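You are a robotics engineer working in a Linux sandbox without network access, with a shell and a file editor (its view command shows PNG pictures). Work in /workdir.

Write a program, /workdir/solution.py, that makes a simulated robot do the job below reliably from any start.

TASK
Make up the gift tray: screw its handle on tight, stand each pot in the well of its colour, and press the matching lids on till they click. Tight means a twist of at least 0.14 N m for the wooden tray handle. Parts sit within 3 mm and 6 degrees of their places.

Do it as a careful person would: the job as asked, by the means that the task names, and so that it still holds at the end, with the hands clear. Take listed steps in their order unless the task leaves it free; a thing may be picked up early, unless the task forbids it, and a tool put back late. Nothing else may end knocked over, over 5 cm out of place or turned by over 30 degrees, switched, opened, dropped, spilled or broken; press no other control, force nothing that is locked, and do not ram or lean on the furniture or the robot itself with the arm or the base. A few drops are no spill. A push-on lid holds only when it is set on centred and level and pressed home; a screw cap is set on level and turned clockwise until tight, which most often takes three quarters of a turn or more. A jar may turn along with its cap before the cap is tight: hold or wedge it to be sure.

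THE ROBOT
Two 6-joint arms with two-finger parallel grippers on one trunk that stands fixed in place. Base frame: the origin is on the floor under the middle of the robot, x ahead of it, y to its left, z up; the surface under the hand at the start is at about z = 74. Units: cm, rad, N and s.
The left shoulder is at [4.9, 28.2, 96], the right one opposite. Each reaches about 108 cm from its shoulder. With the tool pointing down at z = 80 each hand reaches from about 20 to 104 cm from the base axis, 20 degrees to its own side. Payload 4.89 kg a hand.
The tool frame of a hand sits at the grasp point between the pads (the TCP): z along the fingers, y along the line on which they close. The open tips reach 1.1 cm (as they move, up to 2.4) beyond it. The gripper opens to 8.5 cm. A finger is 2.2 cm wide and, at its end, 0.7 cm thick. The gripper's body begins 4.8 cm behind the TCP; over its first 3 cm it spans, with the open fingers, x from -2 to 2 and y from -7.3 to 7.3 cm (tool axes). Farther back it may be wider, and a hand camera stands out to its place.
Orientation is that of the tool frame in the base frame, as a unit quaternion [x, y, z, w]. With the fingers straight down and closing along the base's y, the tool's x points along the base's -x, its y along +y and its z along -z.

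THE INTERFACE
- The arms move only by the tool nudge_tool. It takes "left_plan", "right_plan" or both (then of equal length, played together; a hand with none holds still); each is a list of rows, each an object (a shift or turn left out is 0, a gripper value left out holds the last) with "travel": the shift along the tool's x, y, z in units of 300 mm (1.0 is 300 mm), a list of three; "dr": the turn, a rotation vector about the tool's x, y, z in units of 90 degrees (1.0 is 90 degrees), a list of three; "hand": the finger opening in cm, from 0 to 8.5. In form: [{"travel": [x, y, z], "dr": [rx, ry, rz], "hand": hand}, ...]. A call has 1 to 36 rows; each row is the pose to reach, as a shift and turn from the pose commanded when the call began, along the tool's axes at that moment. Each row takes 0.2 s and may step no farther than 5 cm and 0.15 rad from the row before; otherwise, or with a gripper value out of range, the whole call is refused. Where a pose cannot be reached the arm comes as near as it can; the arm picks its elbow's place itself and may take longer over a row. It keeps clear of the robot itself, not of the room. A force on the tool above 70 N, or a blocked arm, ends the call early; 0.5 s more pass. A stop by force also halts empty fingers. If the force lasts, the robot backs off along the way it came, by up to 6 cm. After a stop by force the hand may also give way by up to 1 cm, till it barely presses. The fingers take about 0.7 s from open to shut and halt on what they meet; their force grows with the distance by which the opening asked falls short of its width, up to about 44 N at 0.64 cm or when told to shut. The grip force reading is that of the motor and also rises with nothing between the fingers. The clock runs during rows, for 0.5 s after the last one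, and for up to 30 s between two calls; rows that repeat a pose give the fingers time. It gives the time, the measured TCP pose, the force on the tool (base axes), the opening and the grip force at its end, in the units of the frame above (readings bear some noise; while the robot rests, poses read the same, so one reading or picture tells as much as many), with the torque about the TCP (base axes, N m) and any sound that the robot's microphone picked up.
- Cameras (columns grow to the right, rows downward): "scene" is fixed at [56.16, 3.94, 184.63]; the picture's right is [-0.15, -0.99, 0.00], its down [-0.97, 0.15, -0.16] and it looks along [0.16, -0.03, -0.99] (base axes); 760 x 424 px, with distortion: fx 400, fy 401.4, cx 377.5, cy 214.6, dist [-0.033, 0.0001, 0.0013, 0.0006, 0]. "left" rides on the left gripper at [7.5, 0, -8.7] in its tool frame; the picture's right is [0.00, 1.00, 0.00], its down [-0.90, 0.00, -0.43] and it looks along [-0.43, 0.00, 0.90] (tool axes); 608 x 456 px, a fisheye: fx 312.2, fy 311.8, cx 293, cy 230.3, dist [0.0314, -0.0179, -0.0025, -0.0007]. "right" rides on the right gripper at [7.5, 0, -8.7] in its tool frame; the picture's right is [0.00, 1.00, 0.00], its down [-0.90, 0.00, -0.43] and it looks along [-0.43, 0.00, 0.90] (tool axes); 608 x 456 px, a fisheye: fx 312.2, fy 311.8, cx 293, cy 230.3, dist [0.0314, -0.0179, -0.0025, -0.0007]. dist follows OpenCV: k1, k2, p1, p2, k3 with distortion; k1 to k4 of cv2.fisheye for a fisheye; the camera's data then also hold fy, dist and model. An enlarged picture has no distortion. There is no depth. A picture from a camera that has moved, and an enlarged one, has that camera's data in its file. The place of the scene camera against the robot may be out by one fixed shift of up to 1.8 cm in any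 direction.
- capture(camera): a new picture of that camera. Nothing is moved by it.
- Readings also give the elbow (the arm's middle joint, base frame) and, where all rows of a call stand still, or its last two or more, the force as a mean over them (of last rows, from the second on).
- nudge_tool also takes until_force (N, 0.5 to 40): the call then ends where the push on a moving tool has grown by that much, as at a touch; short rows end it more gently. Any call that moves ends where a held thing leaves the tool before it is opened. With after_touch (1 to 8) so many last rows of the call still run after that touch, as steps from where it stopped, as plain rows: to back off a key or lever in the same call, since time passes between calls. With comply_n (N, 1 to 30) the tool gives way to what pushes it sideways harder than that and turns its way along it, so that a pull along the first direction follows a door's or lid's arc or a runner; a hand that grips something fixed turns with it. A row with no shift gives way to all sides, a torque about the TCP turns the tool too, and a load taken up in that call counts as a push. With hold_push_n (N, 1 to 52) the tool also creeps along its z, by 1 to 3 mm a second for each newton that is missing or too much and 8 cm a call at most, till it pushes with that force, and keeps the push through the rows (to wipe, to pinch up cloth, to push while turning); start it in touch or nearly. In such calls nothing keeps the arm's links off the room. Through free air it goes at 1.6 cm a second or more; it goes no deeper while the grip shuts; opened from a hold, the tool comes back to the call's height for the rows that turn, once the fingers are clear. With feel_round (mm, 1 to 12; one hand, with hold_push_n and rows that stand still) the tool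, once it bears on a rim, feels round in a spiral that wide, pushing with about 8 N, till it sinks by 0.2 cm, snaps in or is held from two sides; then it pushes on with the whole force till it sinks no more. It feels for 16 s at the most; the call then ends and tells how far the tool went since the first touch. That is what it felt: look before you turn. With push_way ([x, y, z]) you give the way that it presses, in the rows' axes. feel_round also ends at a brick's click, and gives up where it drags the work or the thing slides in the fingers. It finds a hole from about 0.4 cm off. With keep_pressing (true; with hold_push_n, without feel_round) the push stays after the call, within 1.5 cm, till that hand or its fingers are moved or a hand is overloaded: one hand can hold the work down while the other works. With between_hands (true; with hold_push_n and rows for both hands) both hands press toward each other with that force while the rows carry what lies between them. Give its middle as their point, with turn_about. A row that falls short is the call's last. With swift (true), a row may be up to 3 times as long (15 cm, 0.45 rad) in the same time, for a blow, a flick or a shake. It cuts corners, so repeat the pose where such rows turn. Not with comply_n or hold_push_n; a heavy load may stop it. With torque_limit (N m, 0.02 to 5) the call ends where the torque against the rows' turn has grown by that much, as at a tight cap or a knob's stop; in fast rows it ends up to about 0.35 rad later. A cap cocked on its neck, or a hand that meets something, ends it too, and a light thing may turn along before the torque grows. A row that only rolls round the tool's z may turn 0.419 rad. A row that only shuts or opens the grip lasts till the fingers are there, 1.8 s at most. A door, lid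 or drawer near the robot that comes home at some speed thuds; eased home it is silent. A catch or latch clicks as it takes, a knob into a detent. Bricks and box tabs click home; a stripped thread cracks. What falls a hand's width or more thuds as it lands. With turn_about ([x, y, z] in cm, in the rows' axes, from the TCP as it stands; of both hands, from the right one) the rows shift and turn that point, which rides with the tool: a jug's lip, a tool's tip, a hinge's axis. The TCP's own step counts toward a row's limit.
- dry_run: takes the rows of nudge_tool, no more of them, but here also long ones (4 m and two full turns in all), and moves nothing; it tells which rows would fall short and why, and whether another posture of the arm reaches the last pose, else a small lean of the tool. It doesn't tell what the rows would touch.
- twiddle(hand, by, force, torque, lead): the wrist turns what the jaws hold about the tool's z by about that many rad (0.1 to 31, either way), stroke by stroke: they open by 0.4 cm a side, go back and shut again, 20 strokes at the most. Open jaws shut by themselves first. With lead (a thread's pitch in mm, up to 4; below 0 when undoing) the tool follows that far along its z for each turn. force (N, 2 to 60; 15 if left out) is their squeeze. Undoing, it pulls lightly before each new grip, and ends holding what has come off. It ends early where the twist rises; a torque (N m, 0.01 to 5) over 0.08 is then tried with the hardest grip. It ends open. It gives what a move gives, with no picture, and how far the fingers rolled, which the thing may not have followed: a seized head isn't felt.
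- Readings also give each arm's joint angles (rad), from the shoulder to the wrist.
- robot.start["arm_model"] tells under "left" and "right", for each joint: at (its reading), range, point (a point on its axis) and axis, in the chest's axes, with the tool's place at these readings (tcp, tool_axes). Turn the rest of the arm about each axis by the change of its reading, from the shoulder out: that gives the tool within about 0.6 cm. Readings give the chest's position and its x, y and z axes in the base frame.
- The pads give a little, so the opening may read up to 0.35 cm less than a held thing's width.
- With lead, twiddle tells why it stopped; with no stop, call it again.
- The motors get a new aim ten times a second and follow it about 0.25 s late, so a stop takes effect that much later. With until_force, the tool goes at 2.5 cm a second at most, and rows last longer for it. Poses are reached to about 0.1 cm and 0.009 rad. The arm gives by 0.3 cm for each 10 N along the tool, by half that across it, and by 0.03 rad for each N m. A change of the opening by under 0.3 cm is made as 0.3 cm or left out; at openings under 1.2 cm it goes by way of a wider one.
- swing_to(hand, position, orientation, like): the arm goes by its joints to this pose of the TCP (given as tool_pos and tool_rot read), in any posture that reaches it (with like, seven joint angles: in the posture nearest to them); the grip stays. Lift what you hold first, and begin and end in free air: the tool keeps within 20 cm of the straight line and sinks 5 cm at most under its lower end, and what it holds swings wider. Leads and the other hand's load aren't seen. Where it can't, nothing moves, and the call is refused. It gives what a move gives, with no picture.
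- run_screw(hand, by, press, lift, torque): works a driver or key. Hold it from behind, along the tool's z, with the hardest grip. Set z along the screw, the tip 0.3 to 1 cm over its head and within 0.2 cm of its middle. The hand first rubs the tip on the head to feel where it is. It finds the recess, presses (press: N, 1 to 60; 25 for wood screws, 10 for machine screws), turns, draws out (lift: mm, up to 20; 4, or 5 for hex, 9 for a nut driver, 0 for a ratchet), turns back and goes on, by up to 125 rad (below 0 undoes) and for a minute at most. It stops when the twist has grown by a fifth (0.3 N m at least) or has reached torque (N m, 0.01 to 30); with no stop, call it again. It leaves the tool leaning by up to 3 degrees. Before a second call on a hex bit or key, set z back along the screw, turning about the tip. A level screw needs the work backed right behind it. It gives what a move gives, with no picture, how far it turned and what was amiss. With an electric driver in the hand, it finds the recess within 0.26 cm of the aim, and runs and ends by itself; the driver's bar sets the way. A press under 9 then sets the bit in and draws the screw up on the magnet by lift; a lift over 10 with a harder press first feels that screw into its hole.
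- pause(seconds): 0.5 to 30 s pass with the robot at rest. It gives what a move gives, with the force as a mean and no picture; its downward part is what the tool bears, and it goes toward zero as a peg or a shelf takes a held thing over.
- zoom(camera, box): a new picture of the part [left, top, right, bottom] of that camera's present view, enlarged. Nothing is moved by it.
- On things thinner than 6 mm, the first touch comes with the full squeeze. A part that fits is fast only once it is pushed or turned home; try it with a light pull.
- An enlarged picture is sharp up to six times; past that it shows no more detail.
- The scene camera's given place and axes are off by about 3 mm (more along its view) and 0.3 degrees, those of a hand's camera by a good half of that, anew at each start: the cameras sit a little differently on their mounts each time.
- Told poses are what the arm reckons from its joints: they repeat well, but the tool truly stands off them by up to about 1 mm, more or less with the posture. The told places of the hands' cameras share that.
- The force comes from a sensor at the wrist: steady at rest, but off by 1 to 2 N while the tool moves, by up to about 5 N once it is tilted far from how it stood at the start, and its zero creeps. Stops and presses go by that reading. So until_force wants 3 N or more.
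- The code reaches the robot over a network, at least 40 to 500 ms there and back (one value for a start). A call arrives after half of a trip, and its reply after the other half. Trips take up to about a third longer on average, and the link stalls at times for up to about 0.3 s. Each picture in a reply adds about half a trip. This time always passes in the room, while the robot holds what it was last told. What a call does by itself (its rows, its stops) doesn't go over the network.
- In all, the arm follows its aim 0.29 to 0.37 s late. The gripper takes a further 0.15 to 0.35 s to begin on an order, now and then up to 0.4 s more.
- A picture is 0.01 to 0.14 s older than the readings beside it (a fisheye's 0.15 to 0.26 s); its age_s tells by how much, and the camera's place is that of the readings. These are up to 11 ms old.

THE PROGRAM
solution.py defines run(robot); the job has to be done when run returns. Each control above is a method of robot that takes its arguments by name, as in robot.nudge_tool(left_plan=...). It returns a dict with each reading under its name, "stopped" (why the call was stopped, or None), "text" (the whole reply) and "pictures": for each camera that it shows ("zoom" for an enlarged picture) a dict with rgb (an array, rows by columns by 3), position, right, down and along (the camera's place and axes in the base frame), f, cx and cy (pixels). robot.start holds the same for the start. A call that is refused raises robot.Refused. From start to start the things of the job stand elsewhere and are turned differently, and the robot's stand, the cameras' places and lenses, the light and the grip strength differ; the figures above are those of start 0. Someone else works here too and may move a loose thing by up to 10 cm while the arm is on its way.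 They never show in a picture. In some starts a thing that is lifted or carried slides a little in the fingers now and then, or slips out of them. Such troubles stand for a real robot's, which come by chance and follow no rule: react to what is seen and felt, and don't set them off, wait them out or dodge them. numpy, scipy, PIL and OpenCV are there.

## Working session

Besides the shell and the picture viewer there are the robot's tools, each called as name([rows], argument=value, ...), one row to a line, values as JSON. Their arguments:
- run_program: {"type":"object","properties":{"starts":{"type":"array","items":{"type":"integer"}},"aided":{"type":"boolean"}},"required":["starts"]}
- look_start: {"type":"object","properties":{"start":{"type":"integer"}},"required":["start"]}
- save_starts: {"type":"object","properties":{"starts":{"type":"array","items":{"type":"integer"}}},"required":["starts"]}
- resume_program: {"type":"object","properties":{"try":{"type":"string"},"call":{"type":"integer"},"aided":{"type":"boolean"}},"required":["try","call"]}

Start 0 reads:
time_s: 0.0
left_tool_pos: [55.34, 24.59, 103.15]
left_tool_rot: [0.0, 1.0, 0.0, 0.0]
left_contact_force: [0.0, 0.0, 0.0]
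left_torque: [0.0, 0.0, 0.0]
left_finger_gap: 8.51
left_gripper_force: 0.1
left_joint angles: [0.08, 0.07, 0.0, 1.787, 1.857, 1.571, 0.079]
left_elbow: [8.9, 41.1, 138.42]
right_tool_pos: [58.74, -26.55, 102.27]
right_tool_rot: [0.0, 1.0, 0.0, -0.001]
right_contact_force: [0.0, 0.0, 0.0]
right_torque: [0.0, 0.0, 0.0]
right_finger_gap: 8.51
right_gripper_force: 0.0
right_joint angles: [0.038, 0.14, 0.0, 1.731, 1.869, 1.571, 0.038]
right_elbow: [11.9, -41.09, 138.1]
chest position: [0.0, -0.01, 96.0]
chest axes: [[1.0, -0.0004, 0.0], [0.0004, 1.0, 0.0], [0.0, 0.0, 1.0]]
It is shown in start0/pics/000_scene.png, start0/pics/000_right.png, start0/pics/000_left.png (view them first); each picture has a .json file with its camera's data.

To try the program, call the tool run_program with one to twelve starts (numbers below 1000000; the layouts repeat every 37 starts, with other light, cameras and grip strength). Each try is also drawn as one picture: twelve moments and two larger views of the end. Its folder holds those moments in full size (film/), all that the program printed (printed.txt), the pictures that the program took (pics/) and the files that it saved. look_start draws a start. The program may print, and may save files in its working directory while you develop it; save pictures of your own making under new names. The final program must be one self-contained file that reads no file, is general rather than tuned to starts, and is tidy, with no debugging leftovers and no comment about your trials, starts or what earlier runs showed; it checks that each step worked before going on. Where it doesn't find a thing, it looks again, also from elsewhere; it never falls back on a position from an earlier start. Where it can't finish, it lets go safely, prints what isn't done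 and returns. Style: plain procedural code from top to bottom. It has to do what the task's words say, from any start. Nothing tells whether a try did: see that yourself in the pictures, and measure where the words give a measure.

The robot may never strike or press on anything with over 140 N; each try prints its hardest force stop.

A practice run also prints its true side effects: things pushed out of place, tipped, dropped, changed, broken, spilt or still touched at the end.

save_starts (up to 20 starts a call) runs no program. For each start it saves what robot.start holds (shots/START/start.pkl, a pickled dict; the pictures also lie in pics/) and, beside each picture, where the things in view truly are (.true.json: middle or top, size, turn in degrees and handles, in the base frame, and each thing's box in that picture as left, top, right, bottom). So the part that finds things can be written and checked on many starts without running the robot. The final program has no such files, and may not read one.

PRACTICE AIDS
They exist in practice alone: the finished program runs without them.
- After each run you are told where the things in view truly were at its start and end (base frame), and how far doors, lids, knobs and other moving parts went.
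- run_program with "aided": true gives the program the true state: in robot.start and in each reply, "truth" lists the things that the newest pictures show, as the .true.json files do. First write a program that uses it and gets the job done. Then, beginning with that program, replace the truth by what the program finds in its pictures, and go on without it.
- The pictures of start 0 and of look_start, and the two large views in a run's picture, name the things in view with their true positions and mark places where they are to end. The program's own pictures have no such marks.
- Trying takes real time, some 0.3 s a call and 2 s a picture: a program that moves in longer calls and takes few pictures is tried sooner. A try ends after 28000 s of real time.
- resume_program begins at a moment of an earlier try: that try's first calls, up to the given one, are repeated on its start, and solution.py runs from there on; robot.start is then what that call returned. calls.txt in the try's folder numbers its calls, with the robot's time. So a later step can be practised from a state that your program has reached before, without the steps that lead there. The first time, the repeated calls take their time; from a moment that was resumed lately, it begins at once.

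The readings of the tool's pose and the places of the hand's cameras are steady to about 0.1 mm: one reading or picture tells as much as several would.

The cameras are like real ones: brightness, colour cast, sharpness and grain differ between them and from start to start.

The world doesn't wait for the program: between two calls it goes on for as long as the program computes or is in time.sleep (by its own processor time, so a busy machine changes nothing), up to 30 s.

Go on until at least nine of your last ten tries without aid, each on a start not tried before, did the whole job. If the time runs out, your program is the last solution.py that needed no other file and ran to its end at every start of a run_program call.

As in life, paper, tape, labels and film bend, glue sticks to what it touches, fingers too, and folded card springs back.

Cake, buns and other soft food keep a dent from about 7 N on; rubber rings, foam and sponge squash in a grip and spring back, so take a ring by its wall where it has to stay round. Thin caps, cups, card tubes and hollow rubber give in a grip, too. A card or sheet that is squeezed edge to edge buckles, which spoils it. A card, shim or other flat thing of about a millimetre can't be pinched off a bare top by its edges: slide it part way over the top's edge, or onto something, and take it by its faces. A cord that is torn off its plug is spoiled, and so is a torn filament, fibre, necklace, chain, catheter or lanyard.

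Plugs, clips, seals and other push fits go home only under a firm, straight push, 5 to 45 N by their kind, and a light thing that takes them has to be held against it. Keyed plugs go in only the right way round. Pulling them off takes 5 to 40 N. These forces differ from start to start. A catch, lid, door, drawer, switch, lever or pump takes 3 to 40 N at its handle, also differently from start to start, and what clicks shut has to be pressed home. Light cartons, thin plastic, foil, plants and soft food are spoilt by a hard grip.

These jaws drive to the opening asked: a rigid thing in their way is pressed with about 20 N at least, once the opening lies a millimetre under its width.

```bash
cd /workdir; ls -laR . | head -50; cat start0/pics/*.json; nproc; python3 -c "import cv2, numpy, scipy; print(cv2.__version__, numpy.__version__, scipy.__version__)"
```

```text
.:
total 16
drwxr-xr-x  4 agent agent 4096 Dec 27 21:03 .
drwxr-xr-x 22 root  root  4096 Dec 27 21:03 ..
drwxr-xr-x  2 agent agent 4096 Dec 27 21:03 pics
drwxr-xr-x  3 agent agent 4096 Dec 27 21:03 start0

./pics:
total 8
drwxr-xr-x 2 agent agent 4096 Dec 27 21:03 .
drwxr-xr-x 4 agent agent 4096 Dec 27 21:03 ..

./start0:
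total 12
drwxr-xr-x 3 agent agent 4096 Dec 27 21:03 .
drwxr-xr-x 4 agent agent 4096 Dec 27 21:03 ..
drwxr-xr-x 2 agent agent 4096 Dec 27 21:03 pics

./start0/pics:
total 1252
drwxr-xr-x 2 agent agent   4096 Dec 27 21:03 .
drwxr-xr-x 3 agent agent   4096 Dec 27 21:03 ..
-rw-r--r-- 1 agent agent    269 Jan  1  1970 000_left.json
-rw-r--r-- 1 agent agent 367883 Jan  1  1970 000_left.png
-rw-r--r-- 1 agent agent    269 Jan  1  1970 000_right.json
-rw-r--r-- 1 agent agent 443261 Jan  1  1970 000_right.png
-rw-r--r-- 1 agent agent    273 Jan  1  1970 000_scene.json
-rw-r--r-- 1 agent agent 442846 Jan  1  1970 000_scene.png
{"position": [47.76, 24.6, 112.02], "right": [0.0026, 1.0, -0.0002], "down": [0.9033, -0.0023, 0.429], "along": [0.429, -0.0012, -0.9033], "f": 312.2, "cx": 293.0, "cy": 230.3, "fy": 311.8, "dist": [0.0314, -0.0179, -0.0025, -0.0007], "model": "fisheye", "age_s": 0.19}{"position": [51.29, -26.56, 111.01], "right": [0.0023, 1.0, 0.0], "down": [0.9035, -0.0021, 0.4285], "along": [0.4285, -0.001, -0.9035], "f": 312.2, "cx": 293.0, "cy": 230.3, "fy": 311.8, "dist": [0.0314, -0.0179, -0.0025, -0.0007], "model": "fisheye", "age_s": 0.227}{"position": [56.16, 3.94, 184.63], "right": [-0.1549, -0.9879, 0.0], "down": [-0.9746, 0.1528, -0.1638], "along": [0.1618, -0.0254, -0.9865], "f": 400.0, "cx": 377.5, "cy": 214.6, "fy": 401.4, "dist": [-0.033, 0.0001, 0.0013, 0.0006, 0], "model": "radial", "age_s": 0.058}2
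4.12.0 2.3.5 1.16.1
```

View /workdir/start0/pics/000_scene.png

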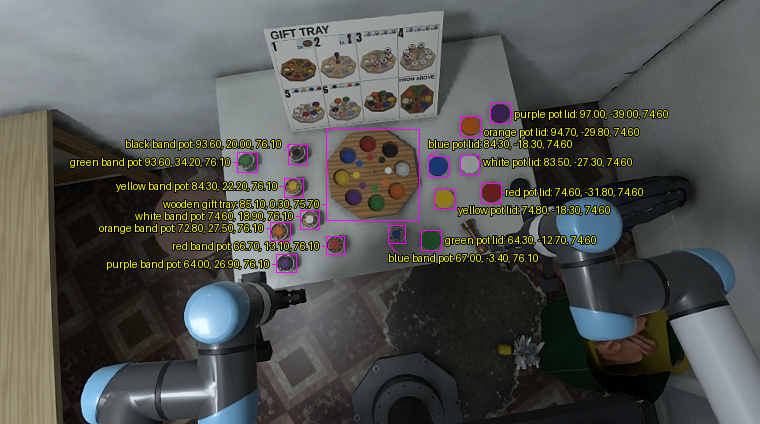

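View /workdir/start0/pics/000_right.png

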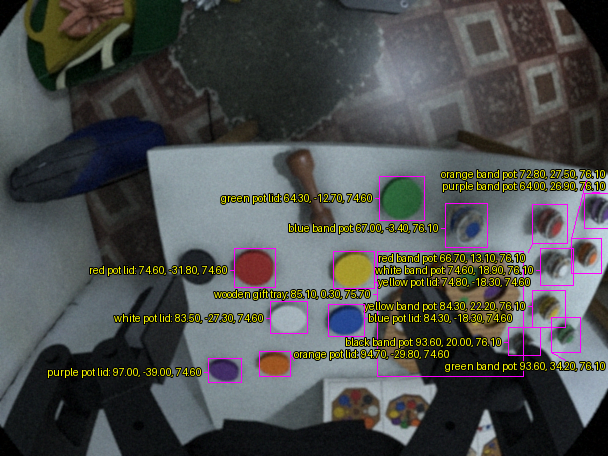

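View /workdir/start0/pics/000_left.png

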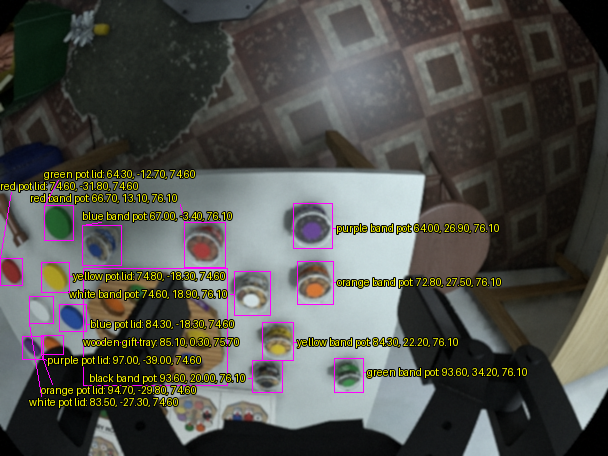

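save_starts(starts=[0,1,2,3,4,5,6,7,8,9,10,11,12,13,14,15,16,17,18,19])

```text
shots/0: start.pkl, pics/000_scene.true.json, pics/000_right.true.json, pics/000_left.true.json
shots/1: start.pkl, pics/000_scene.true.json, pics/000_right.true.json, pics/000_left.true.json
shots/2: start.pkl, pics/000_scene.true.json, pics/000_right.true.json, pics/000_left.true.json
shots/3: start.pkl, pics/000_scene.true.json, pics/000_right.true.json, pics/000_left.true.json
shots/4: start.pkl, pics/000_scene.true.json, pics/000_right.true.json, pics/000_left.true.json
shots/5: start.pkl, pics/000_scene.true.json, pics/000_right.true.json, pics/000_left.true.json
shots/6: start.pkl, pics/000_scene.true.json, pics/000_right.true.json, pics/000_left.true.json
shots/7: start.pkl, pics/000_scene.true.json, pics/000_right.true.json, pics/000_left.true.json
shots/8: start.pkl, pics/000_scene.true.json, pics/000_right.true.json, pics/000_left.true.json
shots/9: start.pkl, pics/000_scene.true.json, pics/000_right.true.json, pics/000_left.true.json
shots/10: start.pkl, pics/000_scene.true.json, pics/000_right.true.json, pics/000_left.true.json
shots/11: start.pkl, pics/000_scene.true.json, pics/000_right.true.json, pics/000_left.true.json
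shots/12: start.pkl, pics/000_scene.true.json, pics/000_right.true.json, pics/000_left.true.json
shots/13: start.pkl, pics/000_scene.true.json, pics/000_right.true.json, pics/000_left.true.json
shots/14: start.pkl, pics/000_scene.true.json, pics/000_right.true.json, pics/000_left.true.json
shots/15: start.pkl, pics/000_scene.true.json, pics/000_right.true.json, pics/000_left.true.json
shots/16: start.pkl, pics/000_scene.true.json, pics/000_right.true.json, pics/000_left.true.json
shots/17: start.pkl, pics/000_scene.true.json, pics/000_right.true.json, pics/000_left.true.json
shots/18: start.pkl, pics/000_scene.true.json, pics/000_right.true.json, pics/000_left.true.json
shots/19: start.pkl, pics/000_scene.true.json, pics/000_right.true.json, pics/000_left.true.json
```

```bash
cd /workdir; ls -R shots/0; cat shots/0/pics/000_scene.true.json; python3 -c "
import pickle
s=pickle.load(open('shots/0/start.pkl','rb'))
for k,v in s.items():
    if k=='pictures':
        for c,p in v.items(): print(c,{a:(b if a!='rgb' else b.shape) for a,b in p.items()})
    else: print(k,':',v)
"
```

```text
shots/0:
pics
start.pkl

shots/0/pics:
000_left.json
000_left.png
000_left.true.json
000_right.json
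000_right.png
000_right.true.json
000_scene.json
000_scene.png
000_scene.true.json
{"time_s": 0.0, "things": [{"name": "wooden gift tray", "centre": [85.1, 0.3, 75.7], "size": [24.4, 24.4, 3.4], "yaw": 89.0, "tilt": 0, "foot_top_z": [74.0, 77.4], "box": [326, 129, 419, 220]}, {"name": "red band pot", "centre": [66.7, 13.1, 76.1], "size": [4.7, 4.7, 4.2], "yaw": 167.0, "tilt": 0, "foot_top_z": [74.0, 78.2], "box": [326, 236, 344, 254]}, {"name": "blue band pot", "centre": [67.0, -3.4, 76.1], "size": [4.7, 4.7, 4.2], "yaw": -91.0, "tilt": 0, "foot_top_z": [74.0, 78.2], "box": [388, 225, 405, 243]}, {"name": "yellow band pot", "centre": [84.3, 22.2, 76.1], "size": [4.7, 4.7, 4.2], "yaw": -45.0, "tilt": 0, "foot_top_z": [74.0, 78.2], "box": [284, 178, 303, 197]}, {"name": "purple band pot", "centre": [64.0, 26.9, 76.1], "size": [4.7, 4.7, 4.2], "yaw": -30.0, "tilt": 0, "foot_top_z": [74.0, 78.2], "box": [276, 254, 296, 272]}, {"name": "green band pot", "centre": [93.6, 34.2, 76.1], "size": [4.7, 4.7, 4.2], "yaw": -36.0, "tilt": 0, "foot_top_z": [74.0, 78.2], "box": [237, 152, 257, 172]}, {"name": "orange band pot", "centre": [72.8, 27.5, 76.1], "size": [4.7, 4.7, 4.2], "yaw": -176.0, "tilt": 0, "foot_top_z": [74.0, 78.2], "box": [270, 222, 290, 240]}, {"name": "white band pot", "centre": [74.6, 18.9, 76.1], "size": [4.7, 4.7, 4.2], "yaw": -15.0, "tilt": 0, "foot_top_z": [74.0, 78.2], "box": [300, 210, 319, 229]}, {"name": "black band pot", "centre": [93.6, 20.0, 76.1], "size": [4.7, 4.7, 4.2], "yaw": 19.0, "tilt": 0, "foot_top_z": [74.0, 78.2], "box": [288, 144, 307, 164]}, {"name": "red pot lid", "centre": [74.6, -31.8, 74.6], "size": [5.4, 5.4, 1.2], "yaw": 25.0, "tilt": 0, "foot_top_z": [74.0, 75.2], "box": [481, 183, 501, 203]}, {"name": "blue pot lid", "centre": [84.3,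 -18.3, 74.6], "size": [5.4, 5.4, 1.2], "yaw": 137.0, "tilt": 0, "foot_top_z": [74.0, 75.2], "box": [428, 156, 448, 176]}, {"name": "yellow pot lid", "centre": [74.8, -18.3, 74.6], "size": [5.4, 5.4, 1.2], "yaw": -45.0, "tilt": 0, "foot_top_z": [74.0, 75.2], "box": [434, 189, 454, 209]}, {"name": "purple pot lid", "centre": [97.0, -39.0, 74.6], "size": [5.4, 5.4, 1.2], "yaw": 146.0, "tilt": 0, "foot_top_z": [74.0, 75.2], "box": [490, 103, 510, 123]}, {"name": "green pot lid", "centre": [64.3, -12.7, 74.6], "size": [5.4, 5.4, 1.2], "yaw": 134.0, "tilt": 0, "foot_top_z": [74.0, 75.2], "box": [421, 230, 441, 250]}, {"name": "orange pot lid", "centre": [94.7, -29.8, 74.6], "size": [5.4, 5.4, 1.2], "yaw": 137.0, "tilt": 0, "foot_top_z": [74.0, 75.2], "box": [460, 116, 480, 136]}, {"name": "white pot lid", "centre": [83.5, -27.3, 74.6], "size": [5.4, 5.4, 1.2], "yaw": 24.0, "tilt": 0, "foot_top_z": [74.0, 75.2], "box": [460, 155, 479, 174]}]}stopped : None
text : time_s: 0.0
left_tool_pos: [55.34, 24.59, 103.15]
left_tool_rot: [0.0, 1.0, 0.0, 0.0]
left_contact_force: [0.0, 0.0, 0.0]
left_torque: [0.0, 0.0, 0.0]
left_finger_gap: 8.51
left_gripper_force: 0.1
left_joint angles: [0.08, 0.07, 0.0, 1.787, 1.857, 1.571, 0.079]
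left_elbow: [8.9, 41.1, 138.42]
right_tool_pos: [58.74, -26.55, 102.27]
right_tool_rot: [0.0, 1.0, 0.0, -0.001]
right_contact_force: [0.0, 0.0, 0.0]
right_torque: [0.0, 0.0, 0.0]
right_finger_gap: 8.51
right_gripper_force: 0.0
right_joint angles: [0.038, 0.14, 0.0, 1.731, 1.869, 1.571, 0.038]
right_elbow: [11.9, -41.09, 138.1]
chest position: [0.0, -0.01, 96.0]
chest axes: [[1.0, -0.0004, 0.0], [0.0004, 1.0, 0.0], [0.0, 0.0, 1.0]]
time_s : 0.0
left_tool_pos : [55.34, 24.59, 103.15]
left_tool_rot : [0.0, 1.0, 0.0, 0.0]
left_contact_force : [0.0, 0.0, 0.0]
left_torque : [0.0, 0.0, 0.0]
left_finger_gap : 8.51
left_gripper_force : 0.1
left_joint angles : [0.08, 0.07, 0.0, 1.787, 1.857, 1.571, 0.079]
left_elbow : [8.9, 41.1, 138.42]
right_tool_pos : [58.74, -26.55, 102.27]
right_tool_rot : [0.0, 1.0, 0.0, -0.001]
right_contact_force : [0.0, 0.0, 0.0]
right_torque : [0.0, 0.0, 0.0]
right_finger_gap : 8.51
right_gripper_force : 0.0
right_joint angles : [0.038, 0.14, 0.0, 1.731, 1.869, 1.571, 0.038]
right_elbow : [11.9, -41.09, 138.1]
chest position : [0.0, -0.01, 96.0]
chest axes : [[1.0, -0.0004, 0.0], [0.0004, 1.0, 0.0], [0.0, 0.0, 1.0]]
scene {'position': array([ 56.16,   3.94, 184.63]), 'right': array([-0.1549, -0.9879,  0.    ]), 'down': array([-0.9746,  0.1528, -0.1638]), 'along': array([ 0.1618, -0.0254, -0.9865]), 'f': 400.0, 'cx': 377.5, 'cy': 214.6, 'fy': 401.4, 'dist': array([-0.033 ,  0.0001,  0.0013,  0.0006,  0.    ]), 'model': 'radial', 'age_s': 0.058, 'rgb': (424, 760, 3)}
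right {'position': array([ 51.29, -26.56, 111.01]), 'right': array([0.0023, 1.    , 0.    ]), 'down': array([ 0.9035, -0.0021,  0.4285]), 'along': array([ 0.4285, -0.001 , -0.9035]), 'f': 312.2, 'cx': 293.0, 'cy': 230.3, 'fy': 311.8, 'dist': array([ 0.0314, -0.0179, -0.0025, -0.0007]), 'model': 'fisheye', 'age_s': 0.227, 'rgb': (456, 608, 3)}
left {'position': array([ 47.76,  24.6 , 112.02]), 'right': array([ 2.6e-03,  1.0e+00, -2.0e-04]), 'down': array([ 0.9033, -0.0023,  0.429 ]), 'along': array([ 0.429 , -0.0012, -0.9033]), 'f': 312.2, 'cx': 293.0, 'cy': 230.3, 'fy': 311.8, 'dist': array([ 0.0314, -0.0179, -0.0025, -0.0007]), 'model': 'fisheye', 'age_s': 0.19, 'rgb': (456, 608, 3)}
arm_model : {'left': {'at': [0.07941, 0.06894, 0.0, 1.78757, 1.85668, 1.57045, 0.07924], 'range': [[-2.96706, 2.96706], [-1.65806, 1.95477], [0.0, 0.0], [0.03491, 2.86234], [-1.15192, 4.76475], [-2.96706, 2.96706], [-3.05433, 3.05433]], 'point': [[6.0, 42.0, 0.0], [4.9, 28.24, 0.0], [4.9, 28.24, 0.0], [8.86, 41.07, 42.4], [46.36, 38.08, 31.35], [45.35, 25.42, 31.35], [55.32, 24.62, 21.35]], 'axis': [[0.0, 0.0, -1.0], [0.0794, 0.9968, 0.0], [0.0, 0.0, 0.0], [0.0794, 0.9968, 0.0], [-0.0794, -0.9968, 0.0], [0.9968, -0.0794, 0.0001], [0.0, 0.0004, 1.0]], 'slides': [False, False, False, False, False, False, False], 'tcp': [55.32, 24.62, 7.15], 'tool_axes': [[-1.0, 0.0002, 0.0], [0.0002, 1.0, -0.0004], [0.0, -0.0004, -1.0]]}, 'right': {'at': [0.0391, 0.13945, 0.0, 1.73172, 1.87012, 1.57097, 0.0391], 'range': [[-2.96706, 2.96706], [-1.65806, 1.95477], [0.0, 0.0], [0.03491, 2.86234], [-1.15192, 4.76475], [-2.96706, 2.96706], [-3.05433, 3.05433]], 'point': [[6.0, -42.0, 0.0], [5.46, -28.21, 0.0], [5.46, -28.21, 0.0], [11.88, -41.07, 42.09], [49.29, -39.61, 30.49], [48.8, -26.92, 30.49], [58.78, -26.53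, 20.48]], 'axis': [[0.0, 0.0, 1.0], [-0.0391, 0.9992, 0.0], [0.0, 0.0, 0.0], [-0.0391, 0.9992, 0.0], [0.0391, -0.9992, 0.0], [-0.9992, -0.0391, 0.0011], [-0.0011, -0.0002, -1.0]], 'slides': [False, False, False, False, False, False, False], 'tcp': [58.76, -26.53, 6.27], 'tool_axes': [[-1.0, 0.0, 0.0011], [0.0, 1.0, -0.0002], [-0.0011, -0.0002, -1.0]]}}
```

```bash
cd /workdir; mkdir -p tmp; python3 -c "
import pickle,cv2,numpy as np
ims=[]
for i in range(20):
    s=pickle.load(open(f'shots/{i}/start.pkl','rb'))
    im=s['pictures']['scene']['rgb'][:,:,::-1].copy()
    im=cv2.resize(im,(760,424))
    cv2.putText(im,str(i),(10,30),0,1,(0,255,255),2)
    ims.append(im)
    p=s['pictures']['scene']
    print(i,p['rgb'].shape,p['position'],p['along'],p['right'],p['f'],s['left_tool_pos'],s['right_tool_pos'],s['chest position'] if 'chest position' in s else '')
for k in range(0,20,6):
    g=ims[k:k+6]
    while len(g)<6: g.append(np.zeros_like(ims[0]))
    cv2.imwrite(f'tmp/sc{k}.png',np.vstack([np.hstack(g[j:j+2]) for j in (0,2,4)]))
"
```

```text
0 (424, 760, 3) [ 56.16   3.94 184.63] [ 0.1618 -0.0254 -0.9865] [-0.1549 -0.9879  0.    ] 400.0 [55.34, 24.59, 103.15] [58.74, -26.55, 102.27] [0.0, -0.01, 96.0]
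1 (424, 760, 3) [ 37.53   0.79 179.15] [ 0.2705  0.0968 -0.9578] [ 0.337  -0.9415  0.    ] 451.3 [66.45, 26.07, 106.88] [52.61, -19.32, 102.83] [0.02, 0.01, 96.01]
2 (424, 760, 3) [ 49.32 -15.71 180.52] [ 0.2348  0.1621 -0.9584] [ 0.5682 -0.8229  0.    ] 490.8 [69.55, 28.62, 100.79] [62.15, -32.47, 100.36] [0.0, 0.01, 96.02]
3 (424, 760, 3) [ 50.39  -9.16 182.94] [ 0.2538  0.0757 -0.9643] [ 0.2858 -0.9583  0.    ] 553.6 [65.28, 24.0, 109.04] [70.17, -36.02, 103.37] [0.0, 0.0, 96.0]
4 (424, 760, 3) [ 46.5   -9.9  177.34] [ 0.2538  0.1248 -0.9592] [ 0.4414 -0.8973  0.    ] 477.4 [61.76, 22.49, 103.77] [64.21, -31.69, 108.74] [-0.01, -0.01, 96.01]
5 (424, 760, 3) [ 54.59  23.7  177.86] [ 0.2017 -0.2385 -0.95  ] [-0.7635 -0.6458  0.    ] 458.4 [57.53, 17.26, 104.89] [63.62, -25.23, 98.75] [-0.01, -0.02, 96.0]
6 (424, 760, 3) [ 56.98 -37.47 179.14] [ 0.2056  0.1995 -0.9581] [ 0.6963 -0.7177  0.    ] 522.1 [66.12, 19.26, 104.22] [57.1, -32.02, 104.33] [0.01, 0.01, 96.02]
7 (424, 760, 3) [ 40.89 -17.84 177.71] [ 0.3429  0.1172 -0.932 ] [ 0.3233 -0.9463  0.    ] 553.6 [54.55, 12.93, 107.72] [66.91, -40.93, 99.89] [0.01, -0.01, 96.0]
8 (424, 760, 3) [ 47.81  14.47 187.04] [ 0.2034 -0.082  -0.9757] [-0.3738 -0.9275  0.    ] 458.3 [52.18, 20.44, 108.44] [70.26, -32.94, 98.28] [0.01, 0.02, 95.99]
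9 (424, 760, 3) [ 38.98  30.27 211.25] [ 0.314  -0.227  -0.9219] [-0.5859 -0.8104  0.    ] 553.6 [53.83, 15.72, 108.01] [61.88, -29.37, 104.18] [0.01, 0.01, 95.98]
10 (424, 760, 3) [ 39.1   11.24 179.34] [ 0.2727 -0.0612 -0.9601] [-0.2189 -0.9758  0.    ] 438.9 [69.75, 31.64, 102.54] [63.4, -25.47, 108.15] [-0.01, 0.01, 96.0]
11 (424, 760, 3) [ 53.68  18.79 181.39] [ 0.2474 -0.1679 -0.9542] [-0.5616 -0.8274  0.    ] 451.4 [53.63, 16.27, 100.45] [61.41, -25.55, 98.55] [-0.0, 0.02, 96.01]
12 (424, 760, 3) [ 58.61  29.   183.47] [ 0.1838 -0.2029 -0.9618] [-0.7412 -0.6713  0.    ] 463.1 [59.47, 23.64, 103.58] [61.35, -20.52, 98.93] [0.0, -0.0, 96.0]
13 (424, 760, 3) [ 55.52  -6.54 183.86] [ 0.1305  0.0039 -0.9914] [ 0.0299 -0.9996  0.    ] 474.9 [53.5, 16.89, 108.64] [63.67, -35.92, 98.09] [0.01, -0.02, 95.99]
14 (424, 760, 3) [ 52.18  -2.17 185.65] [ 0.1927  0.1319 -0.9724] [ 0.5649 -0.8251  0.    ] 516.3 [64.07, 28.03, 102.61] [53.73, -16.18, 98.15] [0.0, 0.01, 96.0]
15 (424, 760, 3) [ 53.61  16.24 182.51] [ 0.242  -0.1505 -0.9585] [-0.5279 -0.8493  0.    ] 548.7 [55.13, 31.68, 105.29] [67.83, -24.72, 104.67] [0.0, -0.01, 96.0]
16 (424, 760, 3) [ 42.77  20.   179.23] [ 0.2319 -0.1342 -0.9635] [-0.5009 -0.8655  0.    ] 371.7 [71.44, 33.74, 99.44] [54.34, -26.96, 106.4] [-0.0, 0.01, 96.01]
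17 (424, 760, 3) [ 54.88  17.32 179.1 ] [ 0.2637 -0.1089 -0.9585] [-0.3817 -0.9243  0.    ] 426.8 [52.7, 19.21, 103.42] [62.99, -26.54, 99.49] [0.01, 0.01, 96.0]
18 (424, 760, 3) [ 60.27  21.31 179.16] [ 0.177  -0.0723 -0.9815] [-0.3782 -0.9257  0.    ] 408.7 [51.03, 30.41, 106.78] [60.26, -16.46, 99.19] [-0.02, -0.01, 96.0]
19 (424, 760, 3) [ 55.92 -11.34 181.62] [ 0.1401  0.0037 -0.9901] [ 0.0264 -0.9997  0.    ] 489.2 [53.93, 15.23, 106.23] [52.87, -28.93, 107.91] [0.0, -0.02, 96.0]
```

View /workdir/tmp/sc0.png

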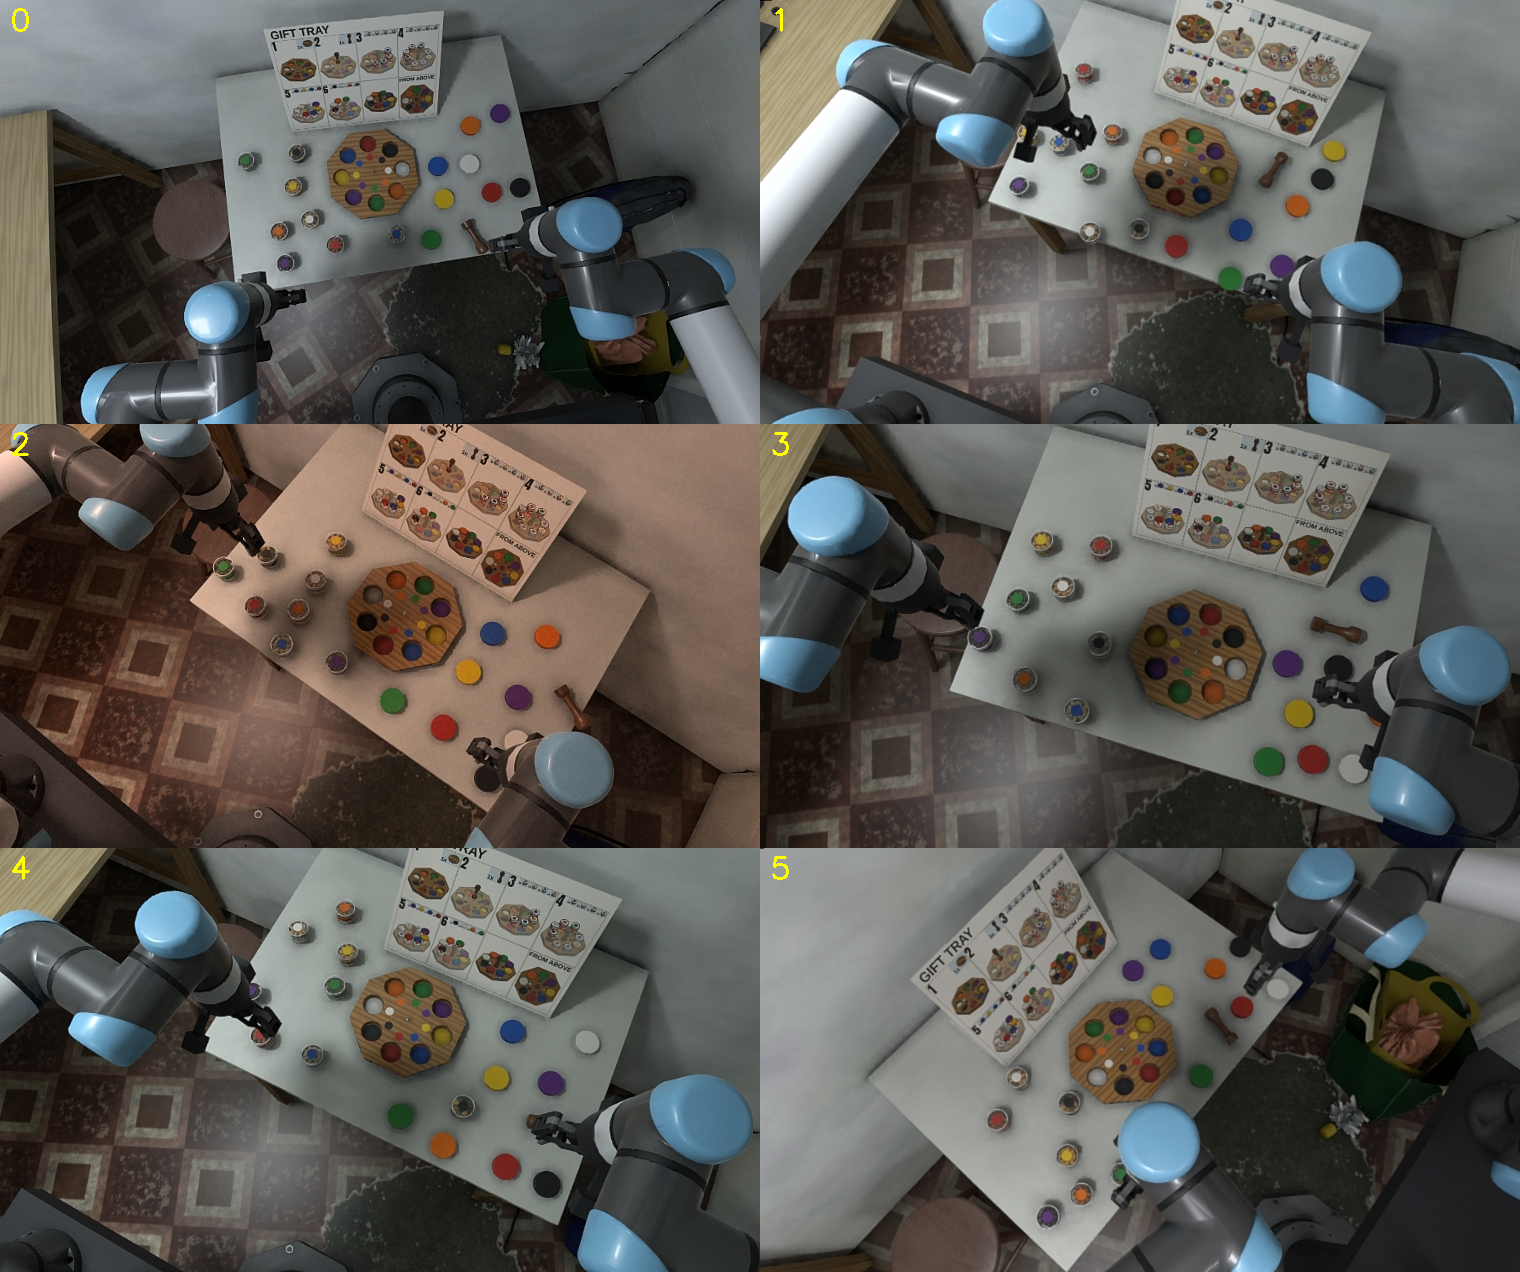

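View /workdir/tmp/sc6.png

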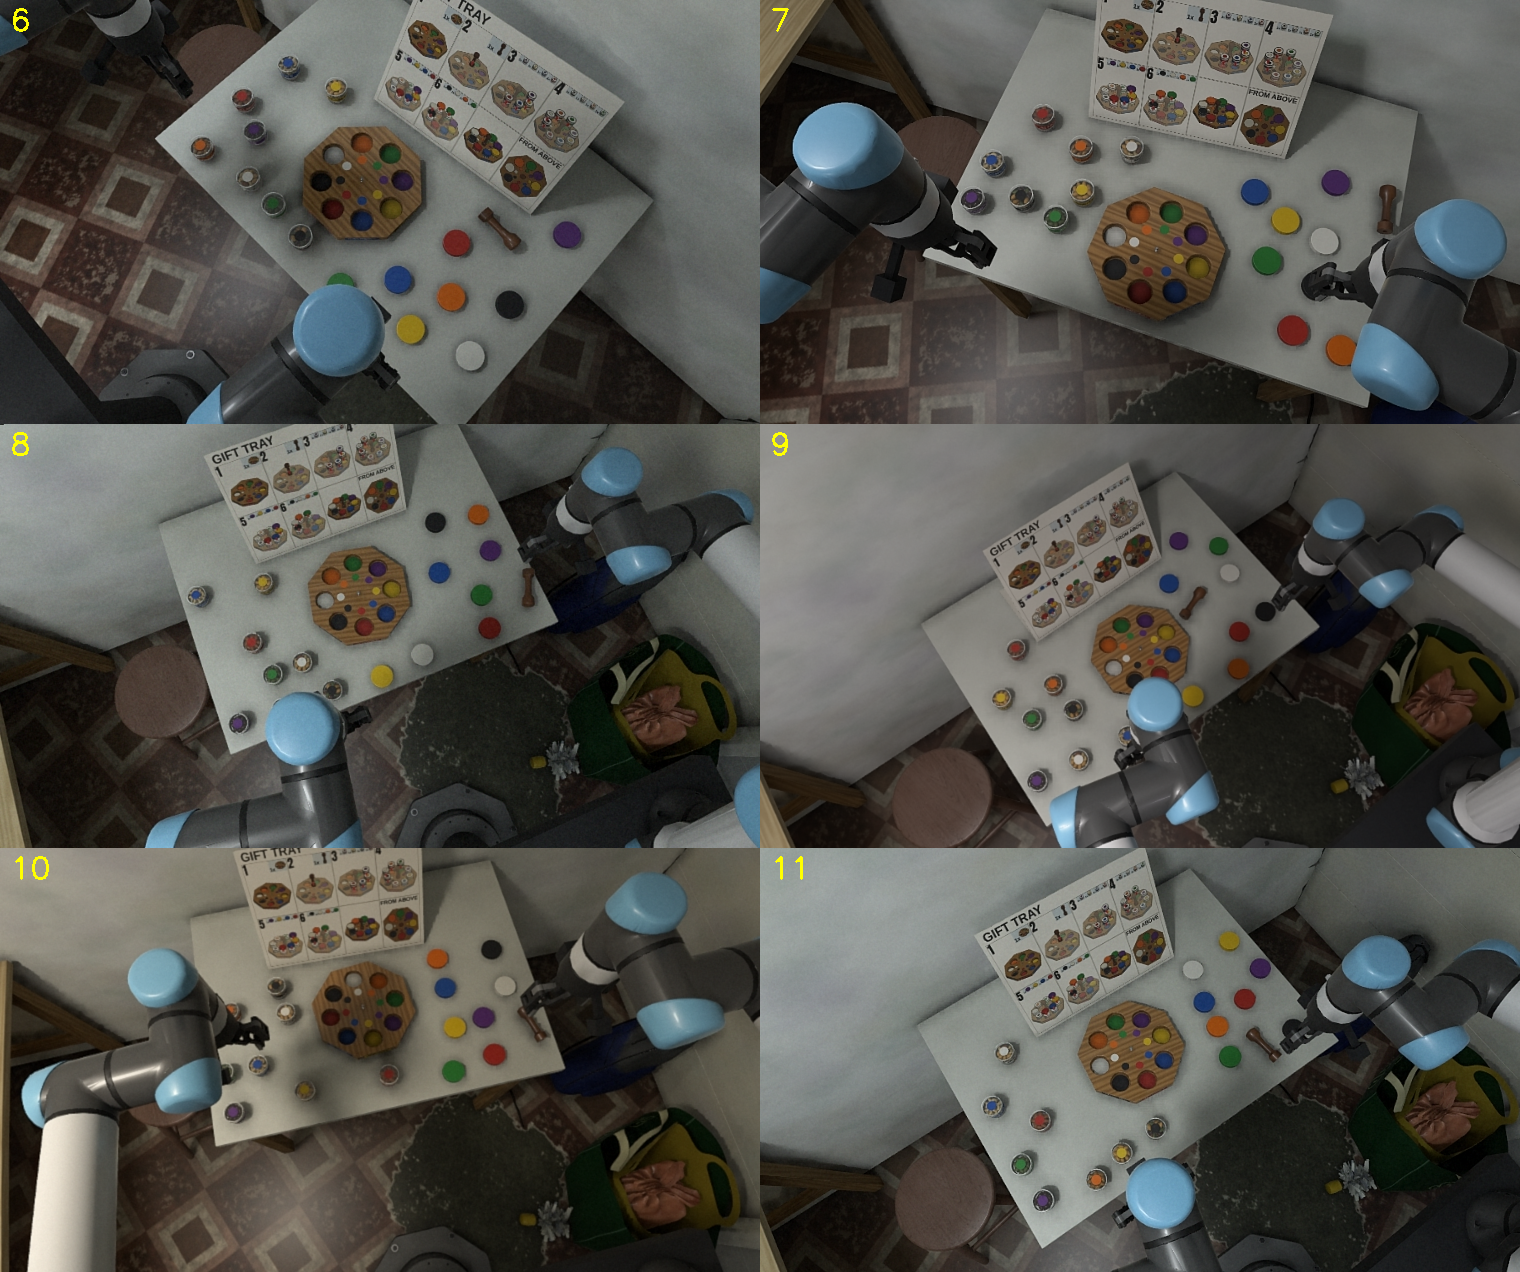

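View /workdir/tmp/sc12.png

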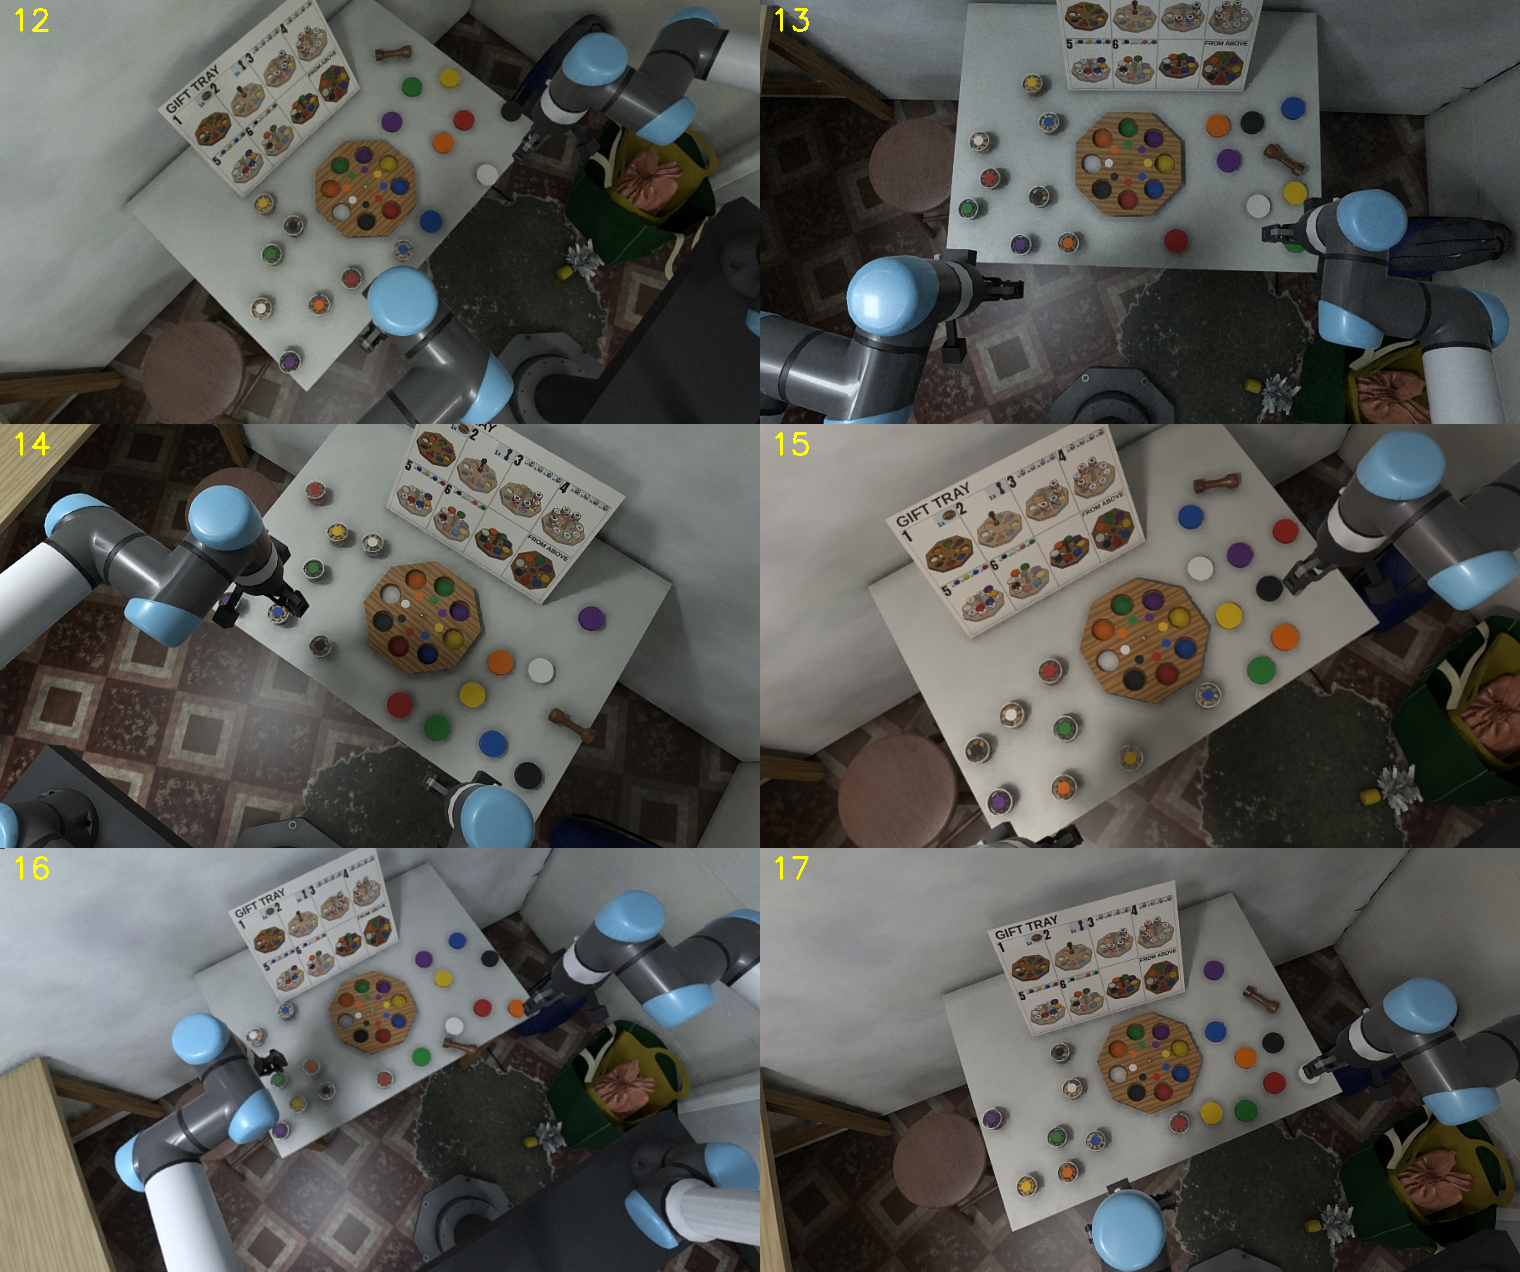

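```bash
cd /workdir; python3 -c "
import json,glob
import numpy as np
allt={}
for i in range(20):
    d={}
    for c in ('scene','left','right'):
        for t in json.load(open(f'shots/{i}/pics/000_{c}.true.json'))['things']:
            d[t['name']]=t
    allt[i]=d
    h=[t for n,t in d.items() if 'handle' in n]
    tr=d.get('wooden gift tray')
    print(i,len(d),'tray',tr['centre'],tr['yaw'],tr['size'],'handle',[ {k:v for k,v in x.items() if k!='box'} for x in h])
names=set()
for d in allt.values(): names|=set(d)
print(names)
for kind in ('band pot','pot lid'):
    P=np.array([t['centre'] for d in allt.values() for n,t in d.items() if kind in n])
    S=np.array([t['size'] for d in allt.values() for n,t in d.items() if kind in n])
    print(kind,P.min(0),P.max(0),S.min(0),S.max(0))
for i,d in allt.items():
    L=[(n,np.array(t['centre'][:2])) for n,t in d.items() if 'pot' in n]
    m=min(np.linalg.norm(a[1]-b[1]) for a in L for b in L if a[0]<b[0])
    mt=min(np.linalg.norm(a[1]-d['wooden gift tray']['centre'][:2]) for a in L)
    print(i,round(m,1),round(mt,1))
"
```

```text
0 16 tray [85.1, 0.3, 75.7] 89.0 [24.4, 24.4, 3.4] handle []
1 16 tray [82.4, 4.1, 75.7] -89.0 [24.4, 24.4, 3.4] handle []
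2 16 tray [83.0, -1.1, 75.7] -89.0 [24.4, 24.4, 3.4] handle []
3 16 tray [79.1, -12.8, 75.7] 84.0 [24.4, 24.4, 3.4] handle []
4 16 tray [84.2, 1.6, 75.7] -90.0 [24.4, 24.4, 3.4] handle []
5 16 tray [80.5, -1.5, 75.7] -90.0 [24.4, 24.4, 3.4] handle []
6 16 tray [82.0, -8.1, 75.7] -91.0 [24.4, 24.4, 3.4] handle []
7 16 tray [73.0, -10.8, 75.7] -93.0 [24.4, 24.4, 3.4] handle []
8 16 tray [82.9, 4.4, 75.7] -102.0 [24.4, 24.4, 3.4] handle []
9 16 tray [80.5, -1.5, 75.7] -90.0 [24.4, 24.4, 3.4] handle []
10 16 tray [84.0, 5.6, 75.7] -175.0 [24.4, 24.4, 3.4] handle []
11 16 tray [84.8, 0.3, 75.7] -97.0 [24.4, 24.4, 3.4] handle []
12 16 tray [85.5, 3.5, 75.7] -90.0 [24.4, 24.4, 3.4] handle []
13 16 tray [81.7, -4.5, 75.7] -88.0 [24.4, 24.4, 3.4] handle []
14 16 tray [82.7, 7.8, 75.7] -93.0 [24.4, 24.4, 3.4] handle []
15 16 tray [80.5, -1.5, 75.7] -90.0 [24.4, 24.4, 3.4] handle []
16 16 tray [82.6, -0.4, 75.7] -98.0 [24.4, 24.4, 3.4] handle []
17 16 tray [83.3, 2.3, 75.7] -89.0 [24.4, 24.4, 3.4] handle []
18 16 tray [86.5, 7.7, 75.7] -93.0 [24.4, 24.4, 3.4] handle []
19 16 tray [83.9, -11.1, 75.7] -94.0 [24.4, 24.4, 3.4] handle []
{'yellow pot lid', 'purple band pot', 'black band pot', 'white pot lid', 'orange band pot', 'wooden gift tray', 'blue band pot', 'yellow band pot', 'green band pot', 'orange pot lid', 'purple pot lid', 'red pot lid', 'white band pot', 'green pot lid', 'blue pot lid', 'red band pot'}
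band pot [ 58.4 -17.3  76.1] [102.6  48.3  76.1] [4.7 4.7 4.2] [4.7 4.7 4.2]
pot lid [ 59.6 -51.   74.6] [103.8   6.7  74.6] [5.4 5.4 1.2] [5.4 5.4 1.2]
0 8.8 18.5
1 8.3 19.8
2 8.0 18.8
3 7.9 18.3
4 8.8 18.1
5 8.1 17.3
6 7.9 17.3
7 7.4 18.4
8 7.5 21.3
9 8.4 18.2
10 7.7 19.0
11 7.4 20.4
12 8.3 18.1
13 8.4 20.5
14 8.3 19.6
15 8.5 17.0
16 8.1 19.9
17 8.5 17.4
18 7.9 19.5
19 7.9 19.4
```

```bash
cd /workdir; cat > solution.py <<'EOF'
import numpy as np, cv2, pickle
from scipy.spatial.transform import Rotation as Rot

def run(robot):
    s = robot.start
    print([t for t in s.get('truth', [])] if not isinstance(s.get('truth'), dict) else s['truth'])
    r = robot.zoom(camera='scene', box=[255, 0, 455, 135])
    print(r['text'])
    print({k: v for k, v in r['pictures']['zoom'].items() if k != 'rgb'}, r['pictures']['zoom']['rgb'].shape)
    r = robot.zoom(camera='scene', box=[310, 120, 436, 230])
    r = robot.zoom(camera='scene', box=[420, 190, 520, 270])
    r = robot.zoom(camera='scene', box=[260, 200, 360, 280])
    r = robot.zoom(camera='right', box=[260, 135, 360, 235])
    print({k: v for k, v in r['pictures']['zoom'].items() if k != 'rgb'}, r['pictures']['zoom']['rgb'].shape)
    r = robot.zoom(camera='left', box=[220, 190, 350, 320])
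    r = robot.nudge_tool(right_plan=[{'travel': [-0.1*i/1.0, 0, 0.05*i]} for i in range(1, 5)], left_plan=[{'travel': [-0.1*i/1.0, 0, 0.07*i]} for i in range(1, 5)])
    print(r['text'])
    print(r.keys(), r['pictures'].keys())
    r = robot.zoom(camera='right', box=[200, 60, 400, 260])
    r = robot.zoom(camera='left', box=[200, 60, 400, 260])
EOF
```

```text
(no output)
```

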